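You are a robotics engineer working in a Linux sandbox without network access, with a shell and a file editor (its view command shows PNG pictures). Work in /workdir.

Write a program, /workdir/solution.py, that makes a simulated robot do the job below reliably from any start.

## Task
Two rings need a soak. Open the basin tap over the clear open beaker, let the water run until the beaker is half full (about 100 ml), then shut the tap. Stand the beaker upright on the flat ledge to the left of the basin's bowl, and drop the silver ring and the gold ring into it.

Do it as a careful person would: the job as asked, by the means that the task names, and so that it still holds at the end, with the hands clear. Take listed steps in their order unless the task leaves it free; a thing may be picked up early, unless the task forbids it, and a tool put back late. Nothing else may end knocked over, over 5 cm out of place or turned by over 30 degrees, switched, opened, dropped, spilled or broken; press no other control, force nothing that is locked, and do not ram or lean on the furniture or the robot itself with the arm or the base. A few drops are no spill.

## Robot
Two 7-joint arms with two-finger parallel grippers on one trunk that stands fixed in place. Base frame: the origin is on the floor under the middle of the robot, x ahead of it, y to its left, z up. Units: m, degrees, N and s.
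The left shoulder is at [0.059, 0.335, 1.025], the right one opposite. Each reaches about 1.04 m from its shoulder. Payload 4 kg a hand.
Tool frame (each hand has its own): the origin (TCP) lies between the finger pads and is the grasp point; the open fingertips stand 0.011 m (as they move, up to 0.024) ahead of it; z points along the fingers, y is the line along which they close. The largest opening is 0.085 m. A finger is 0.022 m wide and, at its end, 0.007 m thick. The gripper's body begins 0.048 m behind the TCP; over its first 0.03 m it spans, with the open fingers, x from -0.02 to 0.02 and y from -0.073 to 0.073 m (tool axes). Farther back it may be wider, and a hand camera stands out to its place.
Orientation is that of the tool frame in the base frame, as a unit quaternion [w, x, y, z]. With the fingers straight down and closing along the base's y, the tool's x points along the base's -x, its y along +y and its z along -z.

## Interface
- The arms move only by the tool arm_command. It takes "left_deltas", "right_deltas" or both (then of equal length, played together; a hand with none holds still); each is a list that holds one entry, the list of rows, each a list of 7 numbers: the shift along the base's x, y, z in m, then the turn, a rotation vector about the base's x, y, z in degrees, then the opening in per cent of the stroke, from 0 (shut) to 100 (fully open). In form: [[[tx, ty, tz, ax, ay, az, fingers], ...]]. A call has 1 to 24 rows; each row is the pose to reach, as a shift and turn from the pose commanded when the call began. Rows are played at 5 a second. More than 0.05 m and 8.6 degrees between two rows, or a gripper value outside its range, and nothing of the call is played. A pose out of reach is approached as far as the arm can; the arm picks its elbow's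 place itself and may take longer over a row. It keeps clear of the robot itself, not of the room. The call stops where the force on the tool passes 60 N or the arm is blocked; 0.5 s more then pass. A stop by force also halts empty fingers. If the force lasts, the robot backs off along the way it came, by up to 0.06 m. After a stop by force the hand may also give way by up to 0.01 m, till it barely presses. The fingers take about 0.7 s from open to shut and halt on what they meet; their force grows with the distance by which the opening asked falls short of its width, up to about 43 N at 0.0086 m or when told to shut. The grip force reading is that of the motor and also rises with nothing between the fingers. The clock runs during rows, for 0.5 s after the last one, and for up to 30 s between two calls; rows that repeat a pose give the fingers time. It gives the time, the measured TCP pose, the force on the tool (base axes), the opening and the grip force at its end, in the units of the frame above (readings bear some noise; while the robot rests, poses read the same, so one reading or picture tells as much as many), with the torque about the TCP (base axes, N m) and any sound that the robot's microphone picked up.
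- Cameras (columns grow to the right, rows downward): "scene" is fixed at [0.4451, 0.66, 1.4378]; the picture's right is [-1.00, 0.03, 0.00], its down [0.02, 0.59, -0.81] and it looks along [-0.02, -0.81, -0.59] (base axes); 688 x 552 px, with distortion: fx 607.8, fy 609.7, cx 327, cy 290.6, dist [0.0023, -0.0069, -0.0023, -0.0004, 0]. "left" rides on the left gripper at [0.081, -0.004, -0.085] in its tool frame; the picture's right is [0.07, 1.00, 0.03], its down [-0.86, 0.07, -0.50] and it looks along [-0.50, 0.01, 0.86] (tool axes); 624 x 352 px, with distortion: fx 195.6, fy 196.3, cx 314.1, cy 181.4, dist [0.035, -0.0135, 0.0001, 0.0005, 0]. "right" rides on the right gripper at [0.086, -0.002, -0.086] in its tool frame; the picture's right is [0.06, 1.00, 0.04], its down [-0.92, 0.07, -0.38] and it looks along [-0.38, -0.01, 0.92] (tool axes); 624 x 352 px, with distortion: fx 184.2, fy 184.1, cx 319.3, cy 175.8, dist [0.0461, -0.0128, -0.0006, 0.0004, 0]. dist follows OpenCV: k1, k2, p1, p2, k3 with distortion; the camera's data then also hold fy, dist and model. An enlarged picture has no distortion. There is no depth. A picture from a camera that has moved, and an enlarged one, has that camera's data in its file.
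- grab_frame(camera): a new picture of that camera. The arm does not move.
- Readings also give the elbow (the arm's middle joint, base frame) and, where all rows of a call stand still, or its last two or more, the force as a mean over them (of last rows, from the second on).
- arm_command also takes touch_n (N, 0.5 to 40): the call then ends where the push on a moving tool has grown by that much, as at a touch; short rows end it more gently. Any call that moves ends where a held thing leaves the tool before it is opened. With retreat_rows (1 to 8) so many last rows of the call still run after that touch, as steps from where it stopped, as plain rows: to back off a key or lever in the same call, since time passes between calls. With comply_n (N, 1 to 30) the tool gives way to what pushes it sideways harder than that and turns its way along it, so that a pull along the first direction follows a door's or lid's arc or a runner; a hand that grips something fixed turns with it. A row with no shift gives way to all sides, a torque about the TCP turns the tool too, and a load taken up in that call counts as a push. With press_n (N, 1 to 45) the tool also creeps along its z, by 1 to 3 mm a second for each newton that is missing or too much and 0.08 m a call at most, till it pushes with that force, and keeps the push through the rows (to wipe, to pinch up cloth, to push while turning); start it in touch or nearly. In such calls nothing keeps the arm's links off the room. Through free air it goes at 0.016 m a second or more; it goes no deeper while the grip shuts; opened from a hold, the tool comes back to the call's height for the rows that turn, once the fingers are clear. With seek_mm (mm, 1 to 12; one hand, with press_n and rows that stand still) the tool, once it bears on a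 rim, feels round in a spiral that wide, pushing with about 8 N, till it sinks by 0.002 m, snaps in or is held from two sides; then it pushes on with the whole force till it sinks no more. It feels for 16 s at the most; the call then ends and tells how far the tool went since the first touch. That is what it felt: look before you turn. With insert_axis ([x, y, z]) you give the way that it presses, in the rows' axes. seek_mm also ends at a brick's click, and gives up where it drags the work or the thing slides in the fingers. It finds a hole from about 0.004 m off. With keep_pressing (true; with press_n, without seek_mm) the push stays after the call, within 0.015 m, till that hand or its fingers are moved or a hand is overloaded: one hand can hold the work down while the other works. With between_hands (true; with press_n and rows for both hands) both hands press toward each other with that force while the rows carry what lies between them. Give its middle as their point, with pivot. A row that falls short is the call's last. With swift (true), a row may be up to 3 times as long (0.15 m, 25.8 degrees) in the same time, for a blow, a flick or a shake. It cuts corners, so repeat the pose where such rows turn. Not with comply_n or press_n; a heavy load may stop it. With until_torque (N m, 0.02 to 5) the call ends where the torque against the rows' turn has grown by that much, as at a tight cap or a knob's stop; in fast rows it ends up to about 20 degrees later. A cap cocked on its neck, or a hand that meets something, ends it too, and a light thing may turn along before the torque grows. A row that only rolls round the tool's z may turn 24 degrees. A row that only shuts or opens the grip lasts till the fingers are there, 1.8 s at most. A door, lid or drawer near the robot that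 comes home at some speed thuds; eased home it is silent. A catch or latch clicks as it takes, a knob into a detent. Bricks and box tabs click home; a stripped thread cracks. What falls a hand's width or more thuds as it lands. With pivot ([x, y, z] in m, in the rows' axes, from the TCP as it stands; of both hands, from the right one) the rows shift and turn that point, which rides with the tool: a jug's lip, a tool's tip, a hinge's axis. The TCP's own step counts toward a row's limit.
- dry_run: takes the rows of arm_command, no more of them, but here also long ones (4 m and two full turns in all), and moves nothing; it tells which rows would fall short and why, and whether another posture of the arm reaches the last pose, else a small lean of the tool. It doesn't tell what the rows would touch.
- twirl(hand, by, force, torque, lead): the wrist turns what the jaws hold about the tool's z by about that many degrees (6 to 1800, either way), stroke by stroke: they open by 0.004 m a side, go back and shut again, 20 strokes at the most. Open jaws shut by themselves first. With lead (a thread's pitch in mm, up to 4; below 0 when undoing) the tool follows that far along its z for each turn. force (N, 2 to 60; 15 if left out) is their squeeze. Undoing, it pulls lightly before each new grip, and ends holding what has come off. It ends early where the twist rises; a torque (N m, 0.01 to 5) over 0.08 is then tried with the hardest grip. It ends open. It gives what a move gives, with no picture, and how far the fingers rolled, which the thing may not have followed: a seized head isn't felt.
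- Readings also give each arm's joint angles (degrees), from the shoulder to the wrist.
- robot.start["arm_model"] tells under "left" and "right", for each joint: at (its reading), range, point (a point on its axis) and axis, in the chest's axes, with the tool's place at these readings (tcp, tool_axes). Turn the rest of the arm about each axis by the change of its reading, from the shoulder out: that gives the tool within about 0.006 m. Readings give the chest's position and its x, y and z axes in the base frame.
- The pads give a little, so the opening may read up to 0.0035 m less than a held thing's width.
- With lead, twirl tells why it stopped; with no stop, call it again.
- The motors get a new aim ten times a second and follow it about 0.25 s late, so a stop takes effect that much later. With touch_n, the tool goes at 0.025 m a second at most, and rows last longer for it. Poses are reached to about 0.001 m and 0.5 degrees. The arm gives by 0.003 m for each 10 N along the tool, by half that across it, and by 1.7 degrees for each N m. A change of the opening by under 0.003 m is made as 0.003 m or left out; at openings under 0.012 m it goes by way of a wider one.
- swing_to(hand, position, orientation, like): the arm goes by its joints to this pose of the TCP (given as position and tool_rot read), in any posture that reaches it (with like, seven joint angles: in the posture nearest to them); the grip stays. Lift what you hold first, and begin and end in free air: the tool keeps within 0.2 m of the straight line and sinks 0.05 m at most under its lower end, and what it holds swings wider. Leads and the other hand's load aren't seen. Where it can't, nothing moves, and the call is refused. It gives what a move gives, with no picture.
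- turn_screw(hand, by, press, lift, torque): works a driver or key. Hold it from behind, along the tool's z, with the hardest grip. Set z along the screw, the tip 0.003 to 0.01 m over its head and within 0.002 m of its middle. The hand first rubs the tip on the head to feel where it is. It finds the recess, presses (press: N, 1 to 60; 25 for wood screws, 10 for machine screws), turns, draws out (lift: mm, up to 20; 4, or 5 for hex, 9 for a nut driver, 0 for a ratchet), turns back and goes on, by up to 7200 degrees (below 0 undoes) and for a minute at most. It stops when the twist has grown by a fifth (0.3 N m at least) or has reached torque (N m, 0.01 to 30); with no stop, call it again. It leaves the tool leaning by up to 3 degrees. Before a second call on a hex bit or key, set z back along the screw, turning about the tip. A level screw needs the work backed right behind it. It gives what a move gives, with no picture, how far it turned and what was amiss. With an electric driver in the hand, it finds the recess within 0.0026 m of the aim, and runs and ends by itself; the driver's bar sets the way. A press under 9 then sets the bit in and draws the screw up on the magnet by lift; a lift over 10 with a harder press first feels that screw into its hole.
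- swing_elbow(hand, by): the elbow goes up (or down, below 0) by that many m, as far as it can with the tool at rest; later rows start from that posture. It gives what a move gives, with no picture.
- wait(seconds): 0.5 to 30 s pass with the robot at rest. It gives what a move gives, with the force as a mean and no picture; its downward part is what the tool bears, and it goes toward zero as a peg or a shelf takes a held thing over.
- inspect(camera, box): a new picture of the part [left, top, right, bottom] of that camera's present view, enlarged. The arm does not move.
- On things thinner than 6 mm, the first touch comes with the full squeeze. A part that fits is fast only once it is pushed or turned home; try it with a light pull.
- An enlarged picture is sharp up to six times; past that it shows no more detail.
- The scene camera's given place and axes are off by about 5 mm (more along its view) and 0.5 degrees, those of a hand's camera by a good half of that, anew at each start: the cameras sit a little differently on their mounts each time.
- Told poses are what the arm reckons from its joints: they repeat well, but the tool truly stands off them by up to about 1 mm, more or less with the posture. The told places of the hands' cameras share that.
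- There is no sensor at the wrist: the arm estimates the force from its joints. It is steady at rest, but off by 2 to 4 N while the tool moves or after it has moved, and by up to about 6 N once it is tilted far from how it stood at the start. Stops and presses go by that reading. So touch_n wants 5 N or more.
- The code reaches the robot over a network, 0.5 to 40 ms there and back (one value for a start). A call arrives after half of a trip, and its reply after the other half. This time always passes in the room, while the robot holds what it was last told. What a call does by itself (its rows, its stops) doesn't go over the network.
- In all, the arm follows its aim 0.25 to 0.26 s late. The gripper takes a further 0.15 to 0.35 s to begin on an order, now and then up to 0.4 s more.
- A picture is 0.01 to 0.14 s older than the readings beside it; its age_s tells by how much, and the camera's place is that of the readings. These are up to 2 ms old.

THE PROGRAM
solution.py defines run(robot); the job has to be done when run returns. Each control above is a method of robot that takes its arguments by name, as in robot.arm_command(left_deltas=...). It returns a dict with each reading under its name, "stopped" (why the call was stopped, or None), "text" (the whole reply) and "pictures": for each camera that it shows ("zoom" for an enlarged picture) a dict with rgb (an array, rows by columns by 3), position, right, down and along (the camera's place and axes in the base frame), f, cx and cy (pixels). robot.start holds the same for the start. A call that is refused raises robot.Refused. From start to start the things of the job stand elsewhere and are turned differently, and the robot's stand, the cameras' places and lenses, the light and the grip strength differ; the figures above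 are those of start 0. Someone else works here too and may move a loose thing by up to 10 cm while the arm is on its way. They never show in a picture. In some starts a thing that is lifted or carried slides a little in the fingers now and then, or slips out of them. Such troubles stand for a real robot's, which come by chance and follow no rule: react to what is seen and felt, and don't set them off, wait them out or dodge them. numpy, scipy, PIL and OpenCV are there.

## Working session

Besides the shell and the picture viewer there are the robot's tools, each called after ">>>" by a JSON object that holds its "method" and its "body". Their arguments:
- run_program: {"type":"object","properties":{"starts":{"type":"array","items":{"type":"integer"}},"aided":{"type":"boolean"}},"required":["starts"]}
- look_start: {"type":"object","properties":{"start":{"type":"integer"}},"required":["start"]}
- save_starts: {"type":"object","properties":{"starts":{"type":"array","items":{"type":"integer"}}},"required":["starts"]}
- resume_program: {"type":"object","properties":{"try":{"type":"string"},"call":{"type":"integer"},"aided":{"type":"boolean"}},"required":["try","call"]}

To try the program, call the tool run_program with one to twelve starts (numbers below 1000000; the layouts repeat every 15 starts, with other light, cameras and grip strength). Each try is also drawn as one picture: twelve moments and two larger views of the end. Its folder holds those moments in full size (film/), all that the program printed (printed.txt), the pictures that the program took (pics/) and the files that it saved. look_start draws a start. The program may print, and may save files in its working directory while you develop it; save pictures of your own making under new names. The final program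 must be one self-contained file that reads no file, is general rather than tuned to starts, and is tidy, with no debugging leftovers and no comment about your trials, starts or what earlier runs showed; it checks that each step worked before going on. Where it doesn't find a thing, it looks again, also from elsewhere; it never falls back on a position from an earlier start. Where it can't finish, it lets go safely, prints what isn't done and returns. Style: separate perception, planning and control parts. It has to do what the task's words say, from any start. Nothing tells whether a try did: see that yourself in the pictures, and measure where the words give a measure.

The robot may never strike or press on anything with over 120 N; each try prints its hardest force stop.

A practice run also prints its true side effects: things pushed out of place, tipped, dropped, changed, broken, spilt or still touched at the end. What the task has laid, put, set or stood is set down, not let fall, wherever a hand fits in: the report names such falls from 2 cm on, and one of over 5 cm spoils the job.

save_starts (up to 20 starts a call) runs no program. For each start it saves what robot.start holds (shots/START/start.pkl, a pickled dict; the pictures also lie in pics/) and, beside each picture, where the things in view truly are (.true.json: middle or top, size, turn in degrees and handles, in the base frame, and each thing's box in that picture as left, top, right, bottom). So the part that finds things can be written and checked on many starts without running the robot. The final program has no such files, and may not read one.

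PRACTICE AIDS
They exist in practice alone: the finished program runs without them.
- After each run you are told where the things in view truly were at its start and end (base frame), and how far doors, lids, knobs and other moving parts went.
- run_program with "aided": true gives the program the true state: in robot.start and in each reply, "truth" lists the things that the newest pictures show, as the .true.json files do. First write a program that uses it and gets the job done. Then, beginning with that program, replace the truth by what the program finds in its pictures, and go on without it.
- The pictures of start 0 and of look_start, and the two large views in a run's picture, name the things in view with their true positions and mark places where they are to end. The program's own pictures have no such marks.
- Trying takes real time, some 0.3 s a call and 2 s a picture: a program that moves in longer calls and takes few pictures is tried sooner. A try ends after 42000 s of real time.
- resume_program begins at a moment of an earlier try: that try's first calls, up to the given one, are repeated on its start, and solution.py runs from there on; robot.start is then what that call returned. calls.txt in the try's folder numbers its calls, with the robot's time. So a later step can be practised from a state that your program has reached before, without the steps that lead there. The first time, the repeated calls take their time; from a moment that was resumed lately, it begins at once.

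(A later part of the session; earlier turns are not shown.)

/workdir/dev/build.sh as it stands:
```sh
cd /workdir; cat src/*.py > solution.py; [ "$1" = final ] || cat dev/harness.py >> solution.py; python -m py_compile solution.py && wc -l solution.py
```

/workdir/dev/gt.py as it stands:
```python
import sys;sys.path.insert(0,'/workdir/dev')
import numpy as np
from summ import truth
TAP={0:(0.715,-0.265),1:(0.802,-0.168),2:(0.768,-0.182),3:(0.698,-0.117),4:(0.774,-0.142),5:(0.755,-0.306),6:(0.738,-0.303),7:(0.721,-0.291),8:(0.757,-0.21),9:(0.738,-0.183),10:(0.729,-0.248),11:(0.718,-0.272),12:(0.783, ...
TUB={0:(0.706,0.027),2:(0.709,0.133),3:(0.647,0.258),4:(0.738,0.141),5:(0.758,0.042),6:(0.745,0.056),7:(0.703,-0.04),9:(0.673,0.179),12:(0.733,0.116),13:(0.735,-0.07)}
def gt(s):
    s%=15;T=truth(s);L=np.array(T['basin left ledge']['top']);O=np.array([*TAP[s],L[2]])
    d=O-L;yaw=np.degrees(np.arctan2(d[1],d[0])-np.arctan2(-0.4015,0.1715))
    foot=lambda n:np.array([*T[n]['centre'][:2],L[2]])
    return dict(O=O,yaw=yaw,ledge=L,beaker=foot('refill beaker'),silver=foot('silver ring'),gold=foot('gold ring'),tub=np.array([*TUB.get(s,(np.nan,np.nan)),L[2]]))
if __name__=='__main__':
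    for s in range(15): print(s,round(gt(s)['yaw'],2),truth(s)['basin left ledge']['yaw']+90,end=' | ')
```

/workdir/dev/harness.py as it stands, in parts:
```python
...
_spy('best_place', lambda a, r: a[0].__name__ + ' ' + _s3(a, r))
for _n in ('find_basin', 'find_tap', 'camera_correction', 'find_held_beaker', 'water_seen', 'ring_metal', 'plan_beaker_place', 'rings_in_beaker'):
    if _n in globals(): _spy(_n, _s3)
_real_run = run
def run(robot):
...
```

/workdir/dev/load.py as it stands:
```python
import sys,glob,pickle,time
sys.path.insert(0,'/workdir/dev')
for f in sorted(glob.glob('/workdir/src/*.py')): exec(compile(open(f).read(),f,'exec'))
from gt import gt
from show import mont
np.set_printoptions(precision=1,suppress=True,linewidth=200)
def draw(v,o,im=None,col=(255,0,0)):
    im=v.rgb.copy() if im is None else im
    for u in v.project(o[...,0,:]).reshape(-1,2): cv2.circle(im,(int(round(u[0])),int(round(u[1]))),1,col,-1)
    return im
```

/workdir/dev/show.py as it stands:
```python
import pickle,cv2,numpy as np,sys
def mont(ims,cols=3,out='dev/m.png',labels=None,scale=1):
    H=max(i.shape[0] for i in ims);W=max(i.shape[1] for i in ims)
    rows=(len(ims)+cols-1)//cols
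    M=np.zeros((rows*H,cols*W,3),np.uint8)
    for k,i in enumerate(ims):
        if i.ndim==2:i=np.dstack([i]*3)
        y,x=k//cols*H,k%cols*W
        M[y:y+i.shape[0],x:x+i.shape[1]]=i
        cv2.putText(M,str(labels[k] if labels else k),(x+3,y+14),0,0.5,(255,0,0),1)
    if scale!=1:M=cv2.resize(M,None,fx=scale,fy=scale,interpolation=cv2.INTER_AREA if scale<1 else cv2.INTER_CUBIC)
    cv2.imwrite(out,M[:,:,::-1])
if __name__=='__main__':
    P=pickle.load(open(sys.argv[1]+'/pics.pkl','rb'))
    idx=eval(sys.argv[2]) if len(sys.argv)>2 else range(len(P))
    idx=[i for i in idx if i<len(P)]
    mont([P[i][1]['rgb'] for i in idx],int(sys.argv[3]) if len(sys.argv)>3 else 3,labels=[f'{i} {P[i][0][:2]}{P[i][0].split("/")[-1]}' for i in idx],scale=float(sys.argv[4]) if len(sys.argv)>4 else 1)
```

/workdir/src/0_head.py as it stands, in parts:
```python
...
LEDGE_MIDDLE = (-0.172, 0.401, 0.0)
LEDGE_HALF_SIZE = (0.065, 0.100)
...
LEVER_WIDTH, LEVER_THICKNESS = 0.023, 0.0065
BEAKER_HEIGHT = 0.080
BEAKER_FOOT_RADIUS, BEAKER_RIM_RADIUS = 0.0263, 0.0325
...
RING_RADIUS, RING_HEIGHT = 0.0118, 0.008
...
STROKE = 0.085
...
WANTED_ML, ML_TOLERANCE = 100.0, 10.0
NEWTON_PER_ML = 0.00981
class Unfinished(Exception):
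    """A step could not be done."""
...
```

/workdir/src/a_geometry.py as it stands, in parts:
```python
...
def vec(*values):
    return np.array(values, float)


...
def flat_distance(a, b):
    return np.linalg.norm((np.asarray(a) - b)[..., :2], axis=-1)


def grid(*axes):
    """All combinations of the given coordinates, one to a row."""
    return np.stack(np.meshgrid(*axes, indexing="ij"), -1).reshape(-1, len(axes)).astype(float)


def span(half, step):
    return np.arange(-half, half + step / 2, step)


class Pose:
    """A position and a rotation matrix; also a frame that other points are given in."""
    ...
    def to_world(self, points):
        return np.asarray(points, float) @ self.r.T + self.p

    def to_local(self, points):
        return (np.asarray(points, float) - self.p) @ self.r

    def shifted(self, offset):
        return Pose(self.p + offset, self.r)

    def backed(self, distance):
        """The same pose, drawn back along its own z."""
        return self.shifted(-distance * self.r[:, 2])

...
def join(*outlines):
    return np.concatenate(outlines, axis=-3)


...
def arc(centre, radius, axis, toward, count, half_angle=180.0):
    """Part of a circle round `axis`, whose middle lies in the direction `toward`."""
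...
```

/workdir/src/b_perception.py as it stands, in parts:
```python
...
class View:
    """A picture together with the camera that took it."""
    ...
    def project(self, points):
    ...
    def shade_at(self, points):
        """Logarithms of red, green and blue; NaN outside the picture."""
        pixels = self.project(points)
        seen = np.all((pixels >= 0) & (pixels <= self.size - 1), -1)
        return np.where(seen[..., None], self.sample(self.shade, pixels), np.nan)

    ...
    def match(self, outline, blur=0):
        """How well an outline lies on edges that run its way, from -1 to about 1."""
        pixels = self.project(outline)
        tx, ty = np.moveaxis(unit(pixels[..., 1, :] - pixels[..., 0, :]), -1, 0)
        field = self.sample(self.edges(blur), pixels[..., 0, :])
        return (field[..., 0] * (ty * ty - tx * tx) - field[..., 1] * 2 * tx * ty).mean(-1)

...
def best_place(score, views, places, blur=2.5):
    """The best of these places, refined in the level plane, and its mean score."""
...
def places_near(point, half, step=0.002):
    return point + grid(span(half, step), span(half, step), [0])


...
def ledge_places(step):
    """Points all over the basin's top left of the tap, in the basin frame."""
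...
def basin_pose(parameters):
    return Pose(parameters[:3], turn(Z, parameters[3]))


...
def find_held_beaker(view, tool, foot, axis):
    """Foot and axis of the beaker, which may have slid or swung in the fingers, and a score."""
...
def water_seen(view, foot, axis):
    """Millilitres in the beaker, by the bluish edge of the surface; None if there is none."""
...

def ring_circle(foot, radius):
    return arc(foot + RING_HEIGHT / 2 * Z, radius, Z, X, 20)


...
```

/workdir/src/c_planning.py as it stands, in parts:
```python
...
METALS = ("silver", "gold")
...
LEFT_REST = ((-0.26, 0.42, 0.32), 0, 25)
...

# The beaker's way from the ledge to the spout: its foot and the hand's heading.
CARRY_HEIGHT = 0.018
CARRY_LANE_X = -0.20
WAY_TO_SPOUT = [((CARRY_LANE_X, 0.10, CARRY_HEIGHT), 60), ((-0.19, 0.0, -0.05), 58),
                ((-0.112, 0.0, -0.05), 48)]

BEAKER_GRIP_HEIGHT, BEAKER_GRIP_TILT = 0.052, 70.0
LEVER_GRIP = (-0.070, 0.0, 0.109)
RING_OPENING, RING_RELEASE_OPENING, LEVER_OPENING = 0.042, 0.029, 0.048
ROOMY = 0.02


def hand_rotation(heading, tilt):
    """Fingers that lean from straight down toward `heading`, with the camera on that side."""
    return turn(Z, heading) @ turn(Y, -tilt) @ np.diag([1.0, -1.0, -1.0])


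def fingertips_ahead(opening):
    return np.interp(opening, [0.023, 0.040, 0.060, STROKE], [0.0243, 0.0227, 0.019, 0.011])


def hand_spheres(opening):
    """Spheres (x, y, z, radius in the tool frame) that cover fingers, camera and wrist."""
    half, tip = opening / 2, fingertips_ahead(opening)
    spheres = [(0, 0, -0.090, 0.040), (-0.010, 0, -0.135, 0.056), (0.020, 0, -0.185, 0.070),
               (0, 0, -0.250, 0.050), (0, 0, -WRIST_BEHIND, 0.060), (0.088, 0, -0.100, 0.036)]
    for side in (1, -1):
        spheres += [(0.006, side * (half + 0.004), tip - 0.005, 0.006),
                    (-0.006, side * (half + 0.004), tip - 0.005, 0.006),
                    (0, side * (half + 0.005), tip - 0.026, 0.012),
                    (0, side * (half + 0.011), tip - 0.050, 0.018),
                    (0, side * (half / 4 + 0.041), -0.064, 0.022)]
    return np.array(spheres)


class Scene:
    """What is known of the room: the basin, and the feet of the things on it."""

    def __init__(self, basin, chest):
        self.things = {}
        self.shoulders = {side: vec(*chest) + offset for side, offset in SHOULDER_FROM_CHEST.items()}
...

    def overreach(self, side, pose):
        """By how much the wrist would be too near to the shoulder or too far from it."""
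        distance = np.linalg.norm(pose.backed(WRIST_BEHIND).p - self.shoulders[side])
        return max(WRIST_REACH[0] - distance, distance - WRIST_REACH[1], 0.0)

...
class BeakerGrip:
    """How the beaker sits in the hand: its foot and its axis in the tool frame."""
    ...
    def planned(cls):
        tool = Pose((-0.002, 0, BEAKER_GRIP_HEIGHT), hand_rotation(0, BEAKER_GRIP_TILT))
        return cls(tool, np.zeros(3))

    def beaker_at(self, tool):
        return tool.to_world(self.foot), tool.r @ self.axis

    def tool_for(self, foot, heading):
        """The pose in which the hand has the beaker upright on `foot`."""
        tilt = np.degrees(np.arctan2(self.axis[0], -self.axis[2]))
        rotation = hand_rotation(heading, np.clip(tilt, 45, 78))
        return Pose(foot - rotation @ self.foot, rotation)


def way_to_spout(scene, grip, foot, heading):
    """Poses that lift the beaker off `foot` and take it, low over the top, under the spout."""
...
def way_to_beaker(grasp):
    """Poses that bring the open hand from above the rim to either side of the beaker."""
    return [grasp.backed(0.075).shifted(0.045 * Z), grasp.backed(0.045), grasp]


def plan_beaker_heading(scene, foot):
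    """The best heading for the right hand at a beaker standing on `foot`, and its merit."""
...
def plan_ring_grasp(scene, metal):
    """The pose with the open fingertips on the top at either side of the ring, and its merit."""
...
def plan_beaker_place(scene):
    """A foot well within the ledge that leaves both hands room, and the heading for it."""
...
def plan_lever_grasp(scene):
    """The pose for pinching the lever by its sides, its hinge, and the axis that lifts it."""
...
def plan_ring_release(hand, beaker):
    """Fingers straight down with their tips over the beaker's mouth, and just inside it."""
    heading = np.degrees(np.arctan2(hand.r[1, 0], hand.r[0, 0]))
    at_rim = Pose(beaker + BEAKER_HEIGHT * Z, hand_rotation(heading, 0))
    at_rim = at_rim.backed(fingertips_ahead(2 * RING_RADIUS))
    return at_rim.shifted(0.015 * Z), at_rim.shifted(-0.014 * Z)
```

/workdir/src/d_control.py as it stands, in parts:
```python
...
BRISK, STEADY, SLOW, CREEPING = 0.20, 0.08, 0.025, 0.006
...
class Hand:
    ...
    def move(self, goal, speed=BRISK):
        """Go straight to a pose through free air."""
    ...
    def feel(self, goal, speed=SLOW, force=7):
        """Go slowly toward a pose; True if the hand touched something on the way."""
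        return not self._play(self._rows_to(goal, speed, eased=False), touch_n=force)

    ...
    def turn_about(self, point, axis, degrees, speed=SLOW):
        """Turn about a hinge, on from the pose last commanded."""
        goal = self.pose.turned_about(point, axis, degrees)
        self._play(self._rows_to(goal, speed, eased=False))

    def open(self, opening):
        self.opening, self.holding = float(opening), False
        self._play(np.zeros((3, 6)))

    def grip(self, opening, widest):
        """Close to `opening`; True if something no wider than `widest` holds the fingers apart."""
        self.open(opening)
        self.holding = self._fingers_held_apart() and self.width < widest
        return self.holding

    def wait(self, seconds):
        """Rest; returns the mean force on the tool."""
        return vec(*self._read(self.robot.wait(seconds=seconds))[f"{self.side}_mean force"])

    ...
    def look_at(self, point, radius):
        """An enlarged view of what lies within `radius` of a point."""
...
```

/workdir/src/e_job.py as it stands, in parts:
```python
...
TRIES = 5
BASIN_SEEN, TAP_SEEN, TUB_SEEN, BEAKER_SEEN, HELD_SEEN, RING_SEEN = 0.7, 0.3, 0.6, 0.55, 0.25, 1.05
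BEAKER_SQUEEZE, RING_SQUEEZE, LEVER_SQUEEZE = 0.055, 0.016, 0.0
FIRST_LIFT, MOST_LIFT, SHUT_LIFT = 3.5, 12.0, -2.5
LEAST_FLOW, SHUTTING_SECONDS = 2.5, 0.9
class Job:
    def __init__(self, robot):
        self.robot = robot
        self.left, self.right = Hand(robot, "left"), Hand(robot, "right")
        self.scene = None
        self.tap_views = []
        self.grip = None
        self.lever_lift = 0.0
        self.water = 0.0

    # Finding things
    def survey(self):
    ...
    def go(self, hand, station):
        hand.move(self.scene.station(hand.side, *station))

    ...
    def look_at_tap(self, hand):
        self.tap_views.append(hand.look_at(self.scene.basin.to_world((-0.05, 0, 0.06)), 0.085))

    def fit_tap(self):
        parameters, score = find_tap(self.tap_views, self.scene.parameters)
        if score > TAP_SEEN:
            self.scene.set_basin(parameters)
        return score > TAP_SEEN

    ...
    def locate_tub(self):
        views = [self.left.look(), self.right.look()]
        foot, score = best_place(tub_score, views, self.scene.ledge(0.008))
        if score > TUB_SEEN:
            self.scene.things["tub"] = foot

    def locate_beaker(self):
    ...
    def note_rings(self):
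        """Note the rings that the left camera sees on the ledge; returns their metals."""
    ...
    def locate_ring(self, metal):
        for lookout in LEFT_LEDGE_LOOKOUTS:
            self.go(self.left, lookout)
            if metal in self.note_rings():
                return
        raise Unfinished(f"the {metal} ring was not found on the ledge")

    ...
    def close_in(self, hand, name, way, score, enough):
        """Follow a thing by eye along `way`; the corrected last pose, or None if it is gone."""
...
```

View /workdir/dev/m.png

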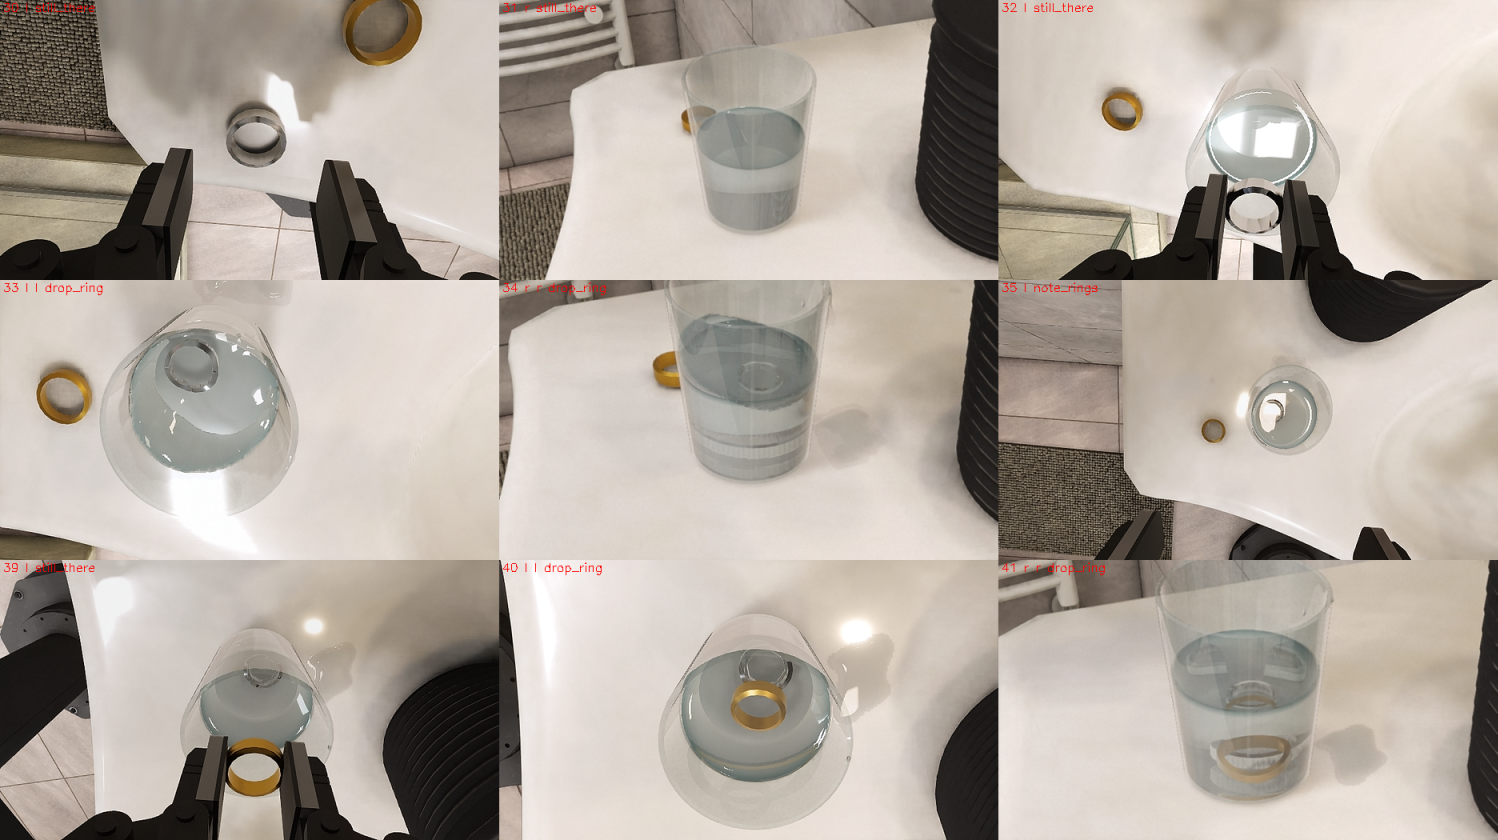

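```bash
cd /workdir && grep -i -E "sound|thud|hear|click" runs/008_start0/log.txt | cut -c1-400; ls runs/008_start0/film; grep -n -E "15[0-9]\.[0-9]" runs/008_start0/calls.txt | cut -c1-150; python - <<'E'
exec(open('/workdir/dev/load.py').read())
P=pickle.load(open('runs/008_start0/pics.pkl','rb'))
p=P[32][1];v=View(p,p['corr']);T=Pose(*p['tool']);w=p['width']
im=cv2.resize(np.clip((v.rgb/255.)**.5*255,0,255).astype(np.uint8),None,fx=3,fy=3,interpolation=cv2.INTER_CUBIC)
for d in (0,0.005,0.01,0.015,0.02,0.025):
  for t in (0,0.0075,0.014):
    for s in(1,-1):
        u=v.project(T.to_world([0.011 if t<.01 else .007,s*(w/2+t),0.0243-d]));cv2.circle(im,(int(u[0]*3+1),int(u[1]*3+1)),2,(255,0,0),-1)
mont([im[500:,550:1400]],1)
E
```

```text
00_0s.png
01_24s.png
02_42s.png
03_54s.png
04_67s.png
05_84s.png
06_98s.png
07_117s.png
08_132s.png
09_150s.png
10_179s.png
11_193s.png
94:94 150.5 s arm_command
95:95 150.5 s inspect
96:96 152.3 s arm_command
97:97 153.8 s arm_command
98:98 156.2 s arm_command
99:99 157.9 s arm_command
100:100 157.9 s inspect
101:101 158.0 s inspect
102:102 159.3 s arm_command
103:103 159.4 s inspect
```

View /workdir/dev/m.png

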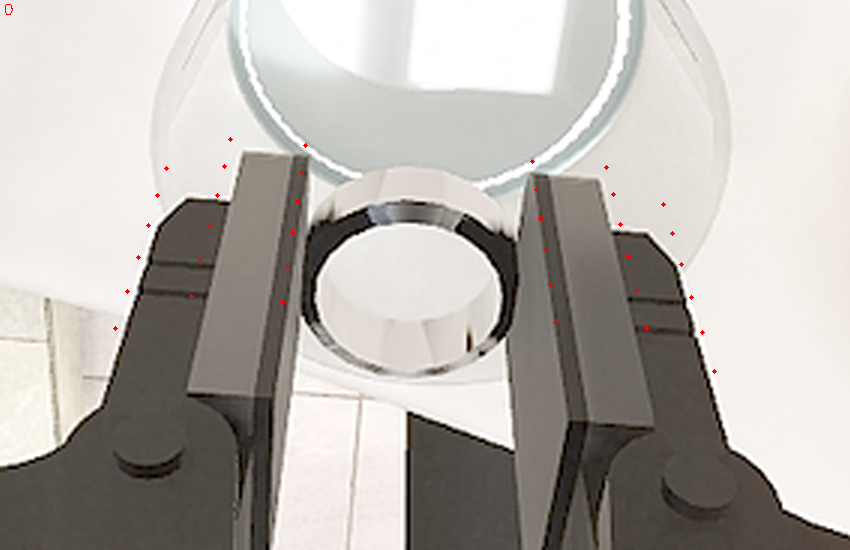

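```bash
cd /workdir && python - <<'E'
s=open('src/b_perception.py').read()
s=s[:s.index('def ring_circle(')]+'''def water_changed(before, after, foot):
    """The share of the water that looks different in the second of two views from one place."""
    points = foot + grid(span(0.018, 0.003), span(0.018, 0.003), np.arange(0.004, 0.045, 0.002))
    change = (after.shade_at(points) - before.shade_at(points)).mean(-1)
    return np.mean(np.abs(change - np.nanmedian(change)) > 0.08)


def ring_outline(foot, grown, eye):
    return join(arc(foot + RING_HEIGHT * Z, RING_RADIUS + grown, Z, foot - eye, 10, 90),
                arc(foot, RING_RADIUS + grown, Z, eye - foot, 10, 90))


def ring_score(view, foot, blur):
    """A ring is a round spot that is darker than the white top all round it."""
    around, edge, band = [ring_outline(foot, grown, view.eye) for grown in (0.004, -0.0003, -0.003)]
    darkest_white = np.percentile(view.shade[::8, ::8], 85) - 0.8
    white = view.shade_at(around[..., 0, :]).mean(-1) > darkest_white
    darker = white * np.clip(view.step(around, band).mean(-1) / 0.12, -1, 1)
    return darker.mean(-1) + 0.7 * white.mean(-1) * view.match(edge, max(blur, 1.5))


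def ring_metal(view, foot):
    around, band = [ring_outline(foot, grown, view.eye) for grown in (0.004, -0.002)]
    red, _, blue = np.median(view.step(around, band), axis=0)
    return "gold" if blue - red > 0.2 else "silver"


'''
open('src/b_perception.py','w').write(s)

s=open('src/c_planning.py').read()
s=s.replace('at_rim.shifted(-0.014 * Z)','at_rim.shifted(-0.002 * Z)')
s=s.replace('''    def overreach(self''','''    def on_ledge(self, foot):
        offset = np.abs(self.basin.to_local(foot) - LEDGE_MIDDLE)[:2]
        return bool(np.all(offset < vec(*LEDGE_HALF_SIZE) - 0.01))

    def overreach(self''')
open('src/c_planning.py','w').write(s)

s=open('src/e_job.py').read()
s=s.replace('''        self.grip = None
        self.lever_lift = 0.0
        self.water = 0.0
''','''        self.grip, self.leg = None, 0
        self.lever_lift = None
        self.ring_grasp = None
        self.water = 0.0
        self.to_do = {"fill": "half-filling the beaker", "stand": "standing it on the ledge",
                      **{metal: f"dropping in the {metal} ring" for metal in METALS}}

    def do(self):
        self.survey()
        self.fill_and_stand_beaker()
        for metal in METALS:
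            self.drop_ring(metal)
        self.go(self.left, LEFT_REST)
        if not self.scene.on_ledge(self.locate_beaker()):
            self.fill_and_stand_beaker()

    def let_go(self):
        """Shut the tap and put down what the hands hold, as far as that can be done."""
        for step in (self.leave_tap, self.put_ring_back, self.set_beaker_down):
            try:
                step()
            except (Unfinished, self.robot.Refused) as trouble:
                print(f"While letting go: {trouble}.")
''')
s=s.replace('''            if metal in self.note_rings():
                return
''','''            if metal in self.note_rings():
                return self.locate_tub()
''')
s=s[:s.index('    # The beaker\n')]+'''    # The beaker

    def fill_and_stand_beaker(self):
        for _ in range(TRIES):
            try:
                foot, heading = self.take_beaker()
                self.carry_beaker(foot, heading, range(2))
                self.water = self.check_beaker() or 0.0
                if self.water < WANTED_ML - ML_TOLERANCE:
                    self.carry_beaker(foot, heading, range(2, 2 + len(WAY_TO_SPOUT)))
                    self.fill_beaker()
                self.set_beaker_down()
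            except Slipped:
                self.leave_tap()
                self.back_off_beaker()
                continue
            if self.scene.on_ledge(self.locate_beaker()):
                self.to_do.pop("stand", None)
                return
        raise Unfinished("the beaker could not be brought to stand on the ledge")

    def take_beaker(self):
        """Grip the standing beaker; returns its foot and the hand's heading."""
        for _ in range(TRIES):
            foot = self.locate_beaker()
            heading, _ = plan_beaker_heading(self.scene, foot)
            way = way_to_beaker(BeakerGrip.planned().tool_for(foot, heading))
            grasp = self.close_in(self.right, "beaker", way, beaker_score, BEAKER_SEEN)
            if grasp is not None and not self.right.feel(grasp):
                if self.right.grip(BEAKER_SQUEEZE, 2 * BEAKER_RIM_RADIUS + 0.003):
                    foot = self.scene.things.pop("beaker")
                    self.grip, self.leg = BeakerGrip(self.right.pose, foot), 0
                    return foot, heading
                self.right.open(STROKE)
            self.right.move(way[0], STEADY)
        raise Unfinished("the beaker could not be gripped")

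    def check_beaker(self):
        """See how the beaker sits in the hand; returns the water seen in it, or None."""
        tool = self.right.pose
        view = self.right.look_at(tool.p, 0.058)
        foot, axis, score = find_held_beaker(view, tool, *self.grip.beaker_at(tool))
        if score > HELD_SEEN:
            self.grip = BeakerGrip(tool, foot, axis)
        return water_seen(view, *self.grip.beaker_at(tool))

    def carry_beaker(self, foot, heading, legs):
        """Pass these poses of the way between `foot` and the spout, allowing for any slide."""
        for leg in legs:
            self.right.move(way_to_spout(self.scene, self.grip, foot, heading)[leg], STEADY)
            self.leg = leg
            self.check_beaker()

    def set_beaker_down(self):
        if not self.right.holding:
            return
        self.note_rings()
        foot, heading = plan_beaker_place(self.scene)
        self.carry_beaker(foot, heading, range(max(self.leg - 1, 1), -1, -1))
        standing = self.grip.tool_for(foot, heading)
        self.right.move(standing.shifted(0.008 * Z), SLOW)
        if not self.right.feel(standing.shifted(-0.012 * Z), CREEPING, force=6):
            raise Unfinished("the beaker did not meet the ledge")
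        self.back_off_beaker()

    def back_off_beaker(self):
        self.right.open(STROKE)
        for pose in way_to_beaker(self.right.pose)[-2::-1]:
            self.right.move(pose, STEADY)

    # The tap

    def fill_beaker(self):
        self.pinch_lever()
        for _ in range(TRIES):
            self.let_water_run()
            self.shut_tap()
            if self.water > WANTED_ML - ML_TOLERANCE:
                self.leave_tap()
                self.to_do.pop("fill", None)
                return
        raise Unfinished("the beaker does not fill")

    def pinch_lever(self):
        for _ in range(TRIES):
            self.left.move(plan_lever_grasp(self.scene)[0].backed(0.10))
            self.look_at_tap(self.left)
            self.fit_tap()
            grasp = plan_lever_grasp(self.scene)[0]
            self.left.open(LEVER_OPENING)
            self.left.move(grasp.backed(0.035), STEADY)
            if not self.left.feel(grasp) and self.left.grip(LEVER_SQUEEZE, LEVER_WIDTH + 0.005):
                self.lever_lift = 0.0
                return
            self.left.open(LEVER_OPENING)
        self.left.move(grasp.backed(0.10))
        self.go(self.left, LEFT_REST)
        raise Unfinished("the tap's lever could not be gripped")

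    def set_lever(self, lift):
        _, hinge, axis = plan_lever_grasp(self.scene)
        change, self.lever_lift = lift - self.lever_lift, lift
        self.left.turn_about(hinge, axis, change)

    def let_water_run(self):
        """Keep a thin stream running until the beaker is about to be half full.

        The water is gauged by eye, and by its weight while no surface can be made out.
        """
        self.set_lever(FIRST_LIFT)
        readings, load = [], None
        while True:
            last_load, load = load, -self.right.wait(0.5)[2]
            seen = self.check_beaker()
            if seen is not None:
                self.water = seen
            elif last_load is not None:
                self.water += (load - last_load) / NEWTON_PER_ML
            readings = readings[-4:] + [(self.right.time, self.water)]
            flow = np.polyfit(*zip(*readings), 1)[0] if len(readings) > 2 else LEAST_FLOW
            if self.water + flow * SHUTTING_SECONDS >= WANTED_ML:
                return
            if len(readings) > 3 and flow < LEAST_FLOW:
                if self.lever_lift >= MOST_LIFT:
                    raise Unfinished("no water arrives in the beaker")
                self.set_lever(self.lever_lift + 1)
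                readings, load = [], None

    def shut_tap(self):
        """Press the lever home, and harder if the water still rises."""
        for extra in (0, 1.5, 3):
            self.set_lever(SHUT_LIFT - extra)
            self.right.wait(1)
            before = self.check_beaker() or self.water
            self.right.wait(4)
            self.water = self.check_beaker() or before
            if self.water - before < 3:
                return
        raise Unfinished("the tap still runs")

    def leave_tap(self):
        if self.lever_lift is None:
            return
        if self.lever_lift > 0:
            self.shut_tap()
        self.lever_lift = None
        self.left.open(LEVER_OPENING)
        self.left.move(self.left.pose.backed(0.10), STEADY)
        self.left.open(STROKE)
        self.go(self.left, LEFT_REST)

    # The rings

    def drop_ring(self, metal):
        for _ in range(TRIES):
            try:
                self.take_ring(metal)
                arrived = self.release_ring_over_beaker()
            except Slipped:
                arrived = False
            self.raise_left_hand(TRAVEL_HEIGHT)
            self.left.open(STROKE)
            if arrived:
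                del self.to_do[metal]
                return
        raise Unfinished(f"the {metal} ring could not be brought into the beaker")

    def raise_left_hand(self, height):
        rise = height - self.scene.basin.to_local(self.left.pose.p)[2]
        self.left.move(self.left.pose.shifted(rise * Z), STEADY)

    def take_ring(self, metal):
        for _ in range(TRIES):
            self.locate_ring(metal)
            grasp, _ = plan_ring_grasp(self.scene, metal)
            way = [grasp.shifted(height * Z) for height in (0.14, 0.03, 0)]
            self.left.open(RING_OPENING)
            grasp = self.close_in(self.left, metal, way, ring_score, RING_SEEN)
            if grasp is not None and self.pinch_ring(grasp):
                del self.scene.things[metal]
                return
            self.raise_left_hand(TRAVEL_HEIGHT)
            self.left.open(STROKE)
        raise Unfinished(f"the {metal} ring could not be gripped")

    def pinch_ring(self, grasp):
        """Feel for the top at either side of the ring, then close just above it."""
        self.left.move(grasp.shifted(0.012 * Z), STEADY)
        self.left.feel(grasp.shifted(-0.006 * Z), CREEPING, force=6)
        if self.left.pose.p[2] > grasp.p[2] + RING_HEIGHT / 2:
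            return False
        self.ring_grasp = self.left.pose.shifted(0.003 * Z)
        self.left.move(self.ring_grasp, SLOW)
        if self.left.grip(RING_SQUEEZE, 2 * RING_RADIUS + 0.004):
            return True
        self.left.open(RING_OPENING)
        return False

    def release_ring_over_beaker(self):
        """Let the ring go in the beaker's mouth; True if it is seen to arrive in the water."""
        self.raise_left_hand(RING_CARRY_HEIGHT)
        for _ in range(TRIES):
            foot = self.locate_beaker()
            above, inside = plan_ring_release(self.left.pose, foot)
            self.left.move(above, STEADY)
            before = self.right.look_at(foot + BEAKER_HEIGHT / 2 * Z, 0.075)
            views = [before, self.left.look_at(foot + BEAKER_HEIGHT / 2 * Z, 0.075)]
            seen, score = best_place(beaker_score, views, places_near(foot, 0.012, 0.001))
            if score > BEAKER_SEEN and not self.left.feel(inside.shifted(seen - foot)):
                self.left.open(RING_RELEASE_OPENING)
                self.left.move(above, SLOW)
                after = self.right.look_at(foot + BEAKER_HEIGHT / 2 * Z, 0.075)
                return water_changed(before, after, seen) > WATER_STIRRED
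        raise Unfinished("the ring could not be brought over the beaker")

    def put_ring_back(self):
        if self.left.holding and self.lever_lift is None:
            self.raise_left_hand(TRAVEL_HEIGHT)
            self.left.move(self.ring_grasp.shifted(0.14 * Z), STEADY)
            self.left.feel(self.ring_grasp)
            self.left.open(RING_OPENING)
            self.raise_left_hand(TRAVEL_HEIGHT)


def run(robot):
    job = Job(robot)
    try:
        job.do()
    except (Unfinished, robot.Refused) as trouble:
        job.let_go()
        print(f"Stopped: {trouble}. Not done: {', '.join(job.to_do.values()) or 'the last check'}.")
'''
s=s.replace('BEAKER_SQUEEZE, RING','WATER_STIRRED = 0.01\nTRAVEL_HEIGHT, RING_CARRY_HEIGHT = 0.17, 0.12\nBEAKER_SQUEEZE, RING')
open('src/e_job.py','w').write(s)
s=open('dev/harness.py').read()
s=s.replace("'rings_in_beaker'","'water_changed'").replace('_real_run = run','''_lwr = Job.let_water_run
def _let(self):
    self.right.wait(2); return _lwr(self)
Job.let_water_run = _let
_real_run = run''')
open('dev/harness.py','w').write(s)
E
cat > dev/t5.py <<'E'
exec(open('/workdir/dev/load.py').read())
P=pickle.load(open('runs/008_start0/pics.pkl','rb'));g=gt(0)
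for i,m in((28,'silver'),(28,'gold'),(29,'silver'),(30,'silver'),(36,'gold'),(37,'gold')):
    p=P[i][1];v=View(p,p['corr']);f,s=best_place(ring_score,[v],places_near(g[m],.015,.001));print(i,m,(f-g[m])*1000,round(s,2),ring_metal(v,f))
cal=pickle.load(open('dev/cal.pkl','rb'))
for s in (1,2,3,4,5,6,7,9,11,12,13,19):
    P=pickle.load(open(f'runs/006_start{s}/pics.pkl','rb'));g=gt(s);p=P[1][1];v=View(p,p['tool'][1]@cal[s,'left'])
    pl=basin_pose(vec(*g['O'],g['yaw'])).to_world(ledge_places(.002));o=[]
    for k in range(3):
        f,sc=best_place(ring_score,[v],pl);m=ring_metal(v,f);pl=pl[flat_distance(pl,f)>.019];o+=[m[0],(f-g[m])[:2]*1000,round(sc,2)]
    print(s,*o)
E
python dev/t5.py; sh dev/build.sh
```

```text
28 silver [ 2.4 -0.   0. ] 1.46 silver
28 gold [1.1 0.3 0. ] 1.61 gold
29 silver [ 2.2 -0.4  0. ] 1.57 silver
30 silver [2.1 0.1 0. ] 1.52 silver
36 gold [0.5 1.1 0. ] 1.54 gold
37 gold [0.5 1.6 0. ] 1.61 gold
1 g [-0.1 -0.2] 1.64 s [1.  0.1] 1.47 s [ -21.  -204.5] 0.73
2 g [ 1.9 -0.4] 1.63 s [3.2 0.7] 1.42 s [ 78.2 -21.6] 0.72
3 g [2.8 0.8] 1.59 s [4.6 1.2] 1.44 s [ 220.3 -285.4] 0.76
4 g [0.6 0.4] 1.61 s [ 1.8 -2.4] 1.49 s [ -37.7 -249.7] 0.72
5 g [-0.1 -0.3] 1.65 s [ 3.2 -2. ] 1.32 s [13.9 29.8] 0.76
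6 g [ 1.7 -0.7] 1.61 s [ 2.9 -0.5] 1.46 s [  -1.3 -186.8] 0.77
7 g [0.5 0.6] 1.63 s [1.7 0.7] 1.51 s [ 20.9 -81.7] 0.7
9 g [ 3.1 -0.6] 1.57 s [ 4.1 -1.1] 1.43 s [  -0.7 -239.7] 0.67
11 g [0.1 1.1] 1.62 s [-0.4 -2.8] 1.55 s [   2.5 -129.3] 0.82
12 g [ 0.9 -1.9] 1.63 s [ 5.8 -0.1] 1.37 s [  26.4 -160.4] 0.73
13 g [0.6 0.7] 1.62 s [2.4 1.4] 1.44 s [ 16.3 -78.3] 0.6
19 g [0.7 1.3] 1.63 s [ 1.1 -1.3] 1.49 s [ 118.5 -151.1] 0.67
1223 solution.py
```

>>> {"method": "run_program", "body": {"starts": [0,1,2,3,4,5], "aided": true}}

```text
start 0: the program ran to its end; ended at 202 s after 144 calls; force stops 0; side effects: none; picture: runs/009_start0/film.png
truly, at the start (base frame, m): refill beaker middle [0.551, 0.053, 0.867], turned 6.0 degrees; basin left ledge top [0.569, 0.147, 0.827], turned -94.0 degrees; silver ring middle [0.521, 0.214, 0.831], turned -87.0 degrees; gold ring middle [0.565, 0.174, 0.831], turned -87.0 degrees; basin tap middle [0.685, -0.249, 0.932], turned to -0.0 degrees (shut 0.0, open 28.0); black tub lid middle [0.706, 0.027, 0.943], turned -94.0 degrees; basin tap heat control middle [0.715, -0.265, 0.913], turned to -24.0 degrees (shut -45.0, open 45.0); tooth mug middle [0.73, -0.159, 0.88], turned -111.0 degrees; hanging caddy middle [0.77, 0.389, 1.21], turned -94.0 degrees; ribbed black tub middle [0.706, 0.027, 0.881], turned -94.0 degrees; soap dispenser pump middle [0.649, -0.463, 0.989], slid to -0.0 (shut 0.0, open 0.013)
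truly, at the end (base frame, m): refill beaker middle [0.565, 0.087, 0.867], turned 5.0 degrees; basin left ledge top [0.569, 0.147, 0.827], turned -94.0 degrees; gold ring middle [0.574, 0.091, 0.84], turned -91.0 degrees; basin tap middle [0.684, -0.249, 0.932], turned to -0.0 degrees (shut 0.0, open 28.0); tooth mug middle [0.73, -0.159, 0.88], turned -111.0 degrees; basin tap heat control middle [0.715, -0.265, 0.913], turned to -24.0 degrees (shut -45.0, open 45.0); black tub lid middle [0.706, 0.027, 0.943], turned -94.0 degrees; ribbed black tub middle [0.706, 0.027, 0.881], turned -94.0 degrees; soap dispenser pump middle [0.649, -0.463, 0.989], slid to -0.0 (shut 0.0, open 0.013); soap dispenser middle [0.648, -0.475, 0.898], turned 175.0 degrees
truly, parts that move: basin tap turns from 0 (shut) to 28 (open) degrees: -0 at the start, -0 to 3.3 on the way, -0 at the end; basin tap heat control turns from -45 (shut) to 45 (open) degrees: -24 at the start, -24.2 to -24 on the way, -24 at the end; soap dispenser pump slides from 0 (shut) to 13 (open) mm: -0 at the start, -0 to -0 on the way, -0 at the end
water 100.1 pics 55

start 1: the program ran to its end; ended at 204 s after 157 calls; force stops 0; side effects: none; picture: runs/009_start1/film.png
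truly, at the start (base frame, m): refill beaker middle [0.592, 0.13, 0.879], turned 11.0 degrees; basin left ledge top [0.592, 0.215, 0.839], turned -85.0 degrees; silver ring middle [0.555, 0.263, 0.843], turned -53.0 degrees; gold ring middle [0.638, 0.291, 0.843], turned -79.0 degrees
truly, at the end (base frame, m): refill beaker middle [0.609, 0.175, 0.879], turned 11.0 degrees; basin left ledge top [0.592, 0.215, 0.839], turned -85.0 degrees; gold ring middle [0.599, 0.176, 0.853], turned -115.0 degrees; tooth mug middle [0.765, -0.043, 0.892], turned -118.0 degrees; basin tap middle [0.769, -0.157, 0.944], turned to -0.0 degrees (shut 0.0, open 28.0); basin tap heat control middle [0.802, -0.168, 0.925], turned to -24.1 degrees (shut -45.0, open 45.0); black tub lid middle [0.754, 0.108, 0.955], turned -69.0 degrees; ribbed black tub middle [0.754, 0.108, 0.893], turned -69.0 degrees; basin plug middle [0.805, -0.236, 0.85], turned -143.0 degrees; soap dispenser pump middle [0.826, -0.312, 1.001], slid to -0.0 (shut 0.0, open 0.013); hanging caddy middle [0.751, 0.486, 1.222], turned -85.0 degrees; soap dispenser middle [0.822, -0.322, 0.91], turned 156.0 degrees
truly, parts that move: basin tap turns from 0 (shut) to 28 (open) degrees: -0 at the start, -0 to 2.8 on the way, -0 at the end; basin tap heat control turns from -45 (shut) to 45 (open) degrees: -24 at the start, -24.1 to -23.8 on the way, -24.1 at the end; soap dispenser pump slides from 0 (shut) to 13 (open) mm: -0 at the start, -0 to -0 on the way, -0 at the end
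water 101.5 pics 61

start 2: the program ran to its end; ended at 212 s after 157 calls; force stops 0; side effects: none; picture: runs/009_start2/film.png
truly, at the start (base frame, m): refill beaker middle [0.591, 0.173, 0.876], turned 178.0 degrees; basin left ledge top [0.549, 0.197, 0.836], turned -83.0 degrees; silver ring middle [0.494, 0.201, 0.84], turned 78.0 degrees; gold ring middle [0.594, 0.285, 0.84], turned -93.0 degrees; basin tap middle [0.735, -0.172, 0.941], turned to -0.0 degrees (shut 0.0, open 28.0); black tub lid middle [0.709, 0.133, 0.952], turned -92.0 degrees
truly, at the end (base frame, m): refill beaker middle [0.586, 0.139, 0.876], turned -172.0 degrees; basin left ledge top [0.549, 0.197, 0.836], turned -83.0 degrees; gold ring middle [0.578, 0.132, 0.851], turned 57.0 degrees; basin tap middle [0.735, -0.172, 0.941], turned to -0.0 degrees (shut 0.0, open 28.0); tooth mug middle [0.739, -0.063, 0.888], turned -63.0 degrees; basin tap heat control middle [0.768, -0.182, 0.922], turned to -24.1 degrees (shut -45.0, open 45.0); black tub lid middle [0.709, 0.133, 0.952], turned -92.0 degrees; ribbed black tub middle [0.709, 0.133, 0.89], turned -92.0 degrees; basin plug middle [0.767, -0.239, 0.847], turned -56.0 degrees; hanging caddy middle [0.701, 0.472, 1.219], turned -83.0 degrees
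truly, parts that move: basin tap turns from 0 (shut) to 28 (open) degrees: -0 at the start, -0 to 2.8 on the way, -0 at the end; basin tap heat control turns from -45 (shut) to 45 (open) degrees: -24 at the start, -24.5 to -24 on the way, -24.1 at the end; soap dispenser pump slides from 0 (shut) to 13 (open) mm: -0 at the start, -0 to -0 on the way, -0 at the end
water 100.1 pics 61

start 3: the program ran to its end; ended at 211 s after 152 calls; force stops 0; side effects: none; picture: runs/009_start3/film.png
truly, at the start (base frame, m): refill beaker middle [0.547, 0.175, 0.864], turned -72.0 degrees; basin left ledge top [0.489, 0.267, 0.824], turned -85.0 degrees; silver ring middle [0.456, 0.341, 0.828], turned 2.0 degrees; gold ring middle [0.536, 0.281, 0.828], turned -139.0 degrees; basin tap middle [0.665, -0.106, 0.929], turned to -0.0 degrees (shut 0.0, open 28.0); soap dispenser pump middle [0.664, -0.304, 0.986], slid to -0.0 (shut 0.0, open 0.013); basin tap heat control middle [0.698, -0.117, 0.91], turned to -24.0 degrees (shut -45.0, open 45.0); tooth mug middle [0.649, 0.019, 0.876], turned -93.0 degrees
truly, at the end (base frame, m): refill beaker middle [0.464, 0.206, 0.864], turned -63.0 degrees; basin left ledge top [0.489, 0.267, 0.824], turned -85.0 degrees; gold ring middle [0.48, 0.208, 0.839], turned -71.0 degrees; tooth mug middle [0.649, 0.019, 0.876], turned -93.0 degrees; basin tap middle [0.665, -0.106, 0.929], turned to -0.0 degrees (shut 0.0, open 28.0); basin tap heat control middle [0.698, -0.117, 0.91], turned to -24.3 degrees (shut -45.0, open 45.0); basin plug middle [0.682, -0.197, 0.835], turned -85.0 degrees; black tub lid middle [0.647, 0.258, 0.94], turned -57.0 degrees; ribbed black tub middle [0.647, 0.258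, 0.878], turned -57.0 degrees; soap dispenser pump middle [0.664, -0.304, 0.986], slid to -0.0 (shut 0.0, open 0.013); hanging caddy middle [0.65, 0.538, 1.207], turned -85.0 degrees; soap dispenser middle [0.673, -0.311, 0.894], turned -130.0 degrees
truly, parts that move: basin tap turns from 0 (shut) to 28 (open) degrees: -0 at the start, -0 to 3 on the way, -0 at the end; soap dispenser pump slides from 0 (shut) to 13 (open) mm: -0 at the start, -0 to -0 on the way, -0 at the end; basin tap heat control turns from -45 (shut) to 45 (open) degrees: -24 at the start, -24.4 to -23.9 on the way, -24.3 at the end
water 102.1 pics 58

start 4: the program ran to its end; ended at 218 s after 163 calls; force stops 0; side effects: none; picture: runs/009_start4/film.png
truly, at the start (base frame, m): refill beaker middle [0.615, 0.176, 0.869], turned 51.0 degrees; basin left ledge top [0.577, 0.248, 0.829], turned -86.0 degrees; silver ring middle [0.555, 0.35, 0.833], turned 16.0 degrees; gold ring middle [0.65, 0.287, 0.833], turned 57.0 degrees; basin tap middle [0.742, -0.13, 0.934], turned to -0.0 degrees (shut 0.0, open 28.0)
truly, at the end (base frame, m): refill beaker middle [0.565, 0.227, 0.869], turned 82.0 degrees; basin left ledge top [0.577, 0.248, 0.829], turned -86.0 degrees; gold ring middle [0.57, 0.218, 0.837], turned 166.0 degrees; basin tap middle [0.742, -0.13, 0.934], turned to -0.0 degrees (shut 0.0, open 28.0); tooth mug middle [0.764, -0.026, 0.881], turned -40.0 degrees; basin tap heat control middle [0.774, -0.142, 0.915], turned to -23.7 degrees (shut -45.0, open 45.0); black tub lid middle [0.738, 0.141, 0.945], turned -114.0 degrees; ribbed black tub middle [0.738, 0.141, 0.883], turned -114.0 degrees; basin plug middle [0.754, -0.214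, 0.84], turned -132.0 degrees; soap dispenser pump middle [0.754, -0.318, 0.991], slid to -0.0 (shut 0.0, open 0.013); hanging caddy middle [0.746, 0.514, 1.212], turned -86.0 degrees; soap dispenser middle [0.754, -0.329, 0.899], turned -177.0 degrees
truly, parts that move: basin tap turns from 0 (shut) to 28 (open) degrees: -0 at the start, -0 to 3 on the way, -0 at the end; basin tap heat control turns from -45 (shut) to 45 (open) degrees: -24 at the start, -24 to -23.7 on the way, -23.7 at the end; soap dispenser pump slides from 0 (shut) to 13 (open) mm: -0 at the start, -0 to -0 on the way, -0 at the end
water 102.8 pics 64

start 5: the program ran to its end; ended at 204 s after 146 calls; force stops 0; side effects: none; picture: runs/009_start5/film.png
truly, at the start (base frame, m): refill beaker middle [0.581, 0.052, 0.865], turned -150.0 degrees; basin left ledge top [0.622, 0.111, 0.825], turned -95.0 degrees; silver ring middle [0.558, 0.183, 0.829], turned 109.0 degrees; gold ring middle [0.684, 0.183, 0.829], turned -144.0 degrees; black tub lid middle [0.758, 0.042, 0.941], turned -84.0 degrees
truly, at the end (base frame, m): refill beaker middle [0.619, 0.07, 0.865], turned -151.0 degrees; basin left ledge top [0.622, 0.111, 0.825], turned -95.0 degrees; gold ring middle [0.612, 0.062, 0.833], turned 106.0 degrees; basin tap middle [0.725, -0.289, 0.93], turned to -0.0 degrees (shut 0.0, open 28.0); tooth mug middle [0.752, -0.147, 0.877], turned -61.0 degrees; basin tap heat control middle [0.755, -0.306, 0.911], turned to -23.2 degrees (shut -45.0, open 45.0); basin plug middle [0.734, -0.358, 0.836], turned -114.0 degrees; black tub lid middle [0.758, 0.042, 0.941], turned -84.0 degrees; ribbed black tub middle [0.758, 0.042, 0.879], turned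 -84.0 degrees; hanging caddy middle [0.829, 0.347, 1.208], turned -95.0 degrees; soap dispenser pump middle [0.704, -0.524, 0.987], slid to -0.0 (shut 0.0, open 0.013); soap dispenser middle [0.715, -0.528, 0.895], turned -113.0 degrees
truly, parts that move: basin tap turns from 0 (shut) to 28 (open) degrees: -0 at the start, -0 to 3.3 on the way, -0 at the end; basin tap heat control turns from -45 (shut) to 45 (open) degrees: -24 at the start, -24 to -23 on the way, -23.2 at the end; soap dispenser pump slides from 0 (shut) to 13 (open) mm: -0 at the start, -0 to -0 on the way, -0 at the end
water 100.8 pics 55
```

```bash
cd /workdir && cat > dev/an.py <<'E'
import sys,glob,re,numpy as np
np.set_printoptions(precision=2,suppress=True,linewidth=220)
for d in sorted(glob.glob(f'/workdir/runs/{sys.argv[1]}_start*'),key=lambda d:int(d.split('start')[1])):
    L=open(d+'/log.txt').read().split('\n');S={}
    for l in L:
        m=re.match(r'   > (best_place \w+|\w+) .*?([-\d.]+) cpu',l)
        if m:S.setdefault(m[1].split()[-1],[]).append(float(m[2]))
    r=np.array(S.get('ring_score',[0]));w=[];last=None;t=None
    for l in L:
        m=re.match(r'([\d.]+) \S*(let_water_run|_let|shut_tap) wait right .* F \[.*?, .*?, (.*?)\] w',l)
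        if m:
            last=-float(m[3])/.00981;t=float(m[1])
            if m[2]=='_let' and not w:w.append((t,last,0))
        m=re.match(r'   > water_seen ([\d.]+)',l)
        if m and last is not None:w.append((t,last,float(m[1])));last=None
    w=np.array(w);g=lambda k:round(min(S[k]),2) if k in S else None
    cal=f'W {w[-1,1]-w[0,1]:.0f}/{w[-1,2]:.0f} slope {np.median((np.diff(w[1:-1,1])/(np.diff(w[1:-1,2])+1e-9))):.2f} jump {np.abs(np.diff(w[:,1])-np.diff(w[:,2])).max():.0f}' if len(w)>4 else ''
    ev=[re.sub(r'\[.*\]','',l)[:130] for l in L if re.search('REFUSED|stopped|sound|thud|short',l) and 'changed by as much' not in l]
    print(d.split('_')[-1],'basin',g('find_basin'),'cam',g('camera_correction'),'tap',g('find_tap'),'tub',g('tub_score'),'bk',np.sort(S.get('beaker_score',[0]))[:3],'held',g('find_held_beaker'),'ring',r[r<1.05].max(initial=0).round(2),r[r>1.05].min(initial=9).round(2),'chg',np.round(S.get('water_changed',[]),2),cal,*ev)
E
python dev/an.py 009; cat > dev/last.py <<'E'
exec(open('/workdir/dev/load.py').read())
ims=[];lab=[]
for d in sorted(glob.glob(f'/workdir/runs/{sys.argv[1]}_start*'),key=lambda d:int(d.split('start')[1])):
    P=pickle.load(open(d+'/pics.pkl','rb'));Q=[p for n,p in P if sys.argv[2] in n]
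    if Q: ims.append(Q[-1]['rgb'][:,162:462]);lab.append(d.split('_')[-1])
mont(ims,6,labels=lab,scale=float(sys.argv[3]) if len(sys.argv)>3 else .8)
E
python dev/last.py 009 release_ring
```

```text
start0 basin 0.88 cam 0.6 tap 0.43 tub 0.99 bk [0.73 0.74 0.84] held 0.49 ring 0.76 1.47 chg [0.09 0.3 ] W 14/100 slope 0.79 jump 84
start1 basin 1.23 cam 0.65 tap 0.44 tub 1.09 bk [0.68 0.73 0.86] held 0.49 ring 0.74 1.41 chg [0.12 0.21] W 107/101 slope 1.02 jump 6
start2 basin 0.94 cam 0.64 tap 0.44 tub 0.92 bk [0.57 0.63 0.69] held 0.48 ring 0.77 1.42 chg [0.08 0.12] W 80/100 slope 0.95 jump 14
start3 basin 1.28 cam 0.51 tap 0.38 tub 0.93 bk [0.64 0.67 0.83] held 0.48 ring 0.8 1.39 chg [0.12 0.16] W 105/102 slope 0.92 jump 9
start4 basin 1.3 cam 0.68 tap 0.46 tub 1.05 bk [0.78 0.78 0.84] held 0.46 ring 0.85 1.36 chg [0.21 0.11] W 143/103 slope 0.92 jump 52
start5 basin 1.1 cam 0.67 tap 0.41 tub 1.04 bk [0.62 0.65 0.66] held 0.45 ring 0.75 1.08 chg [0.12 0.13] W 110/101 slope 0.88 jump 18
```

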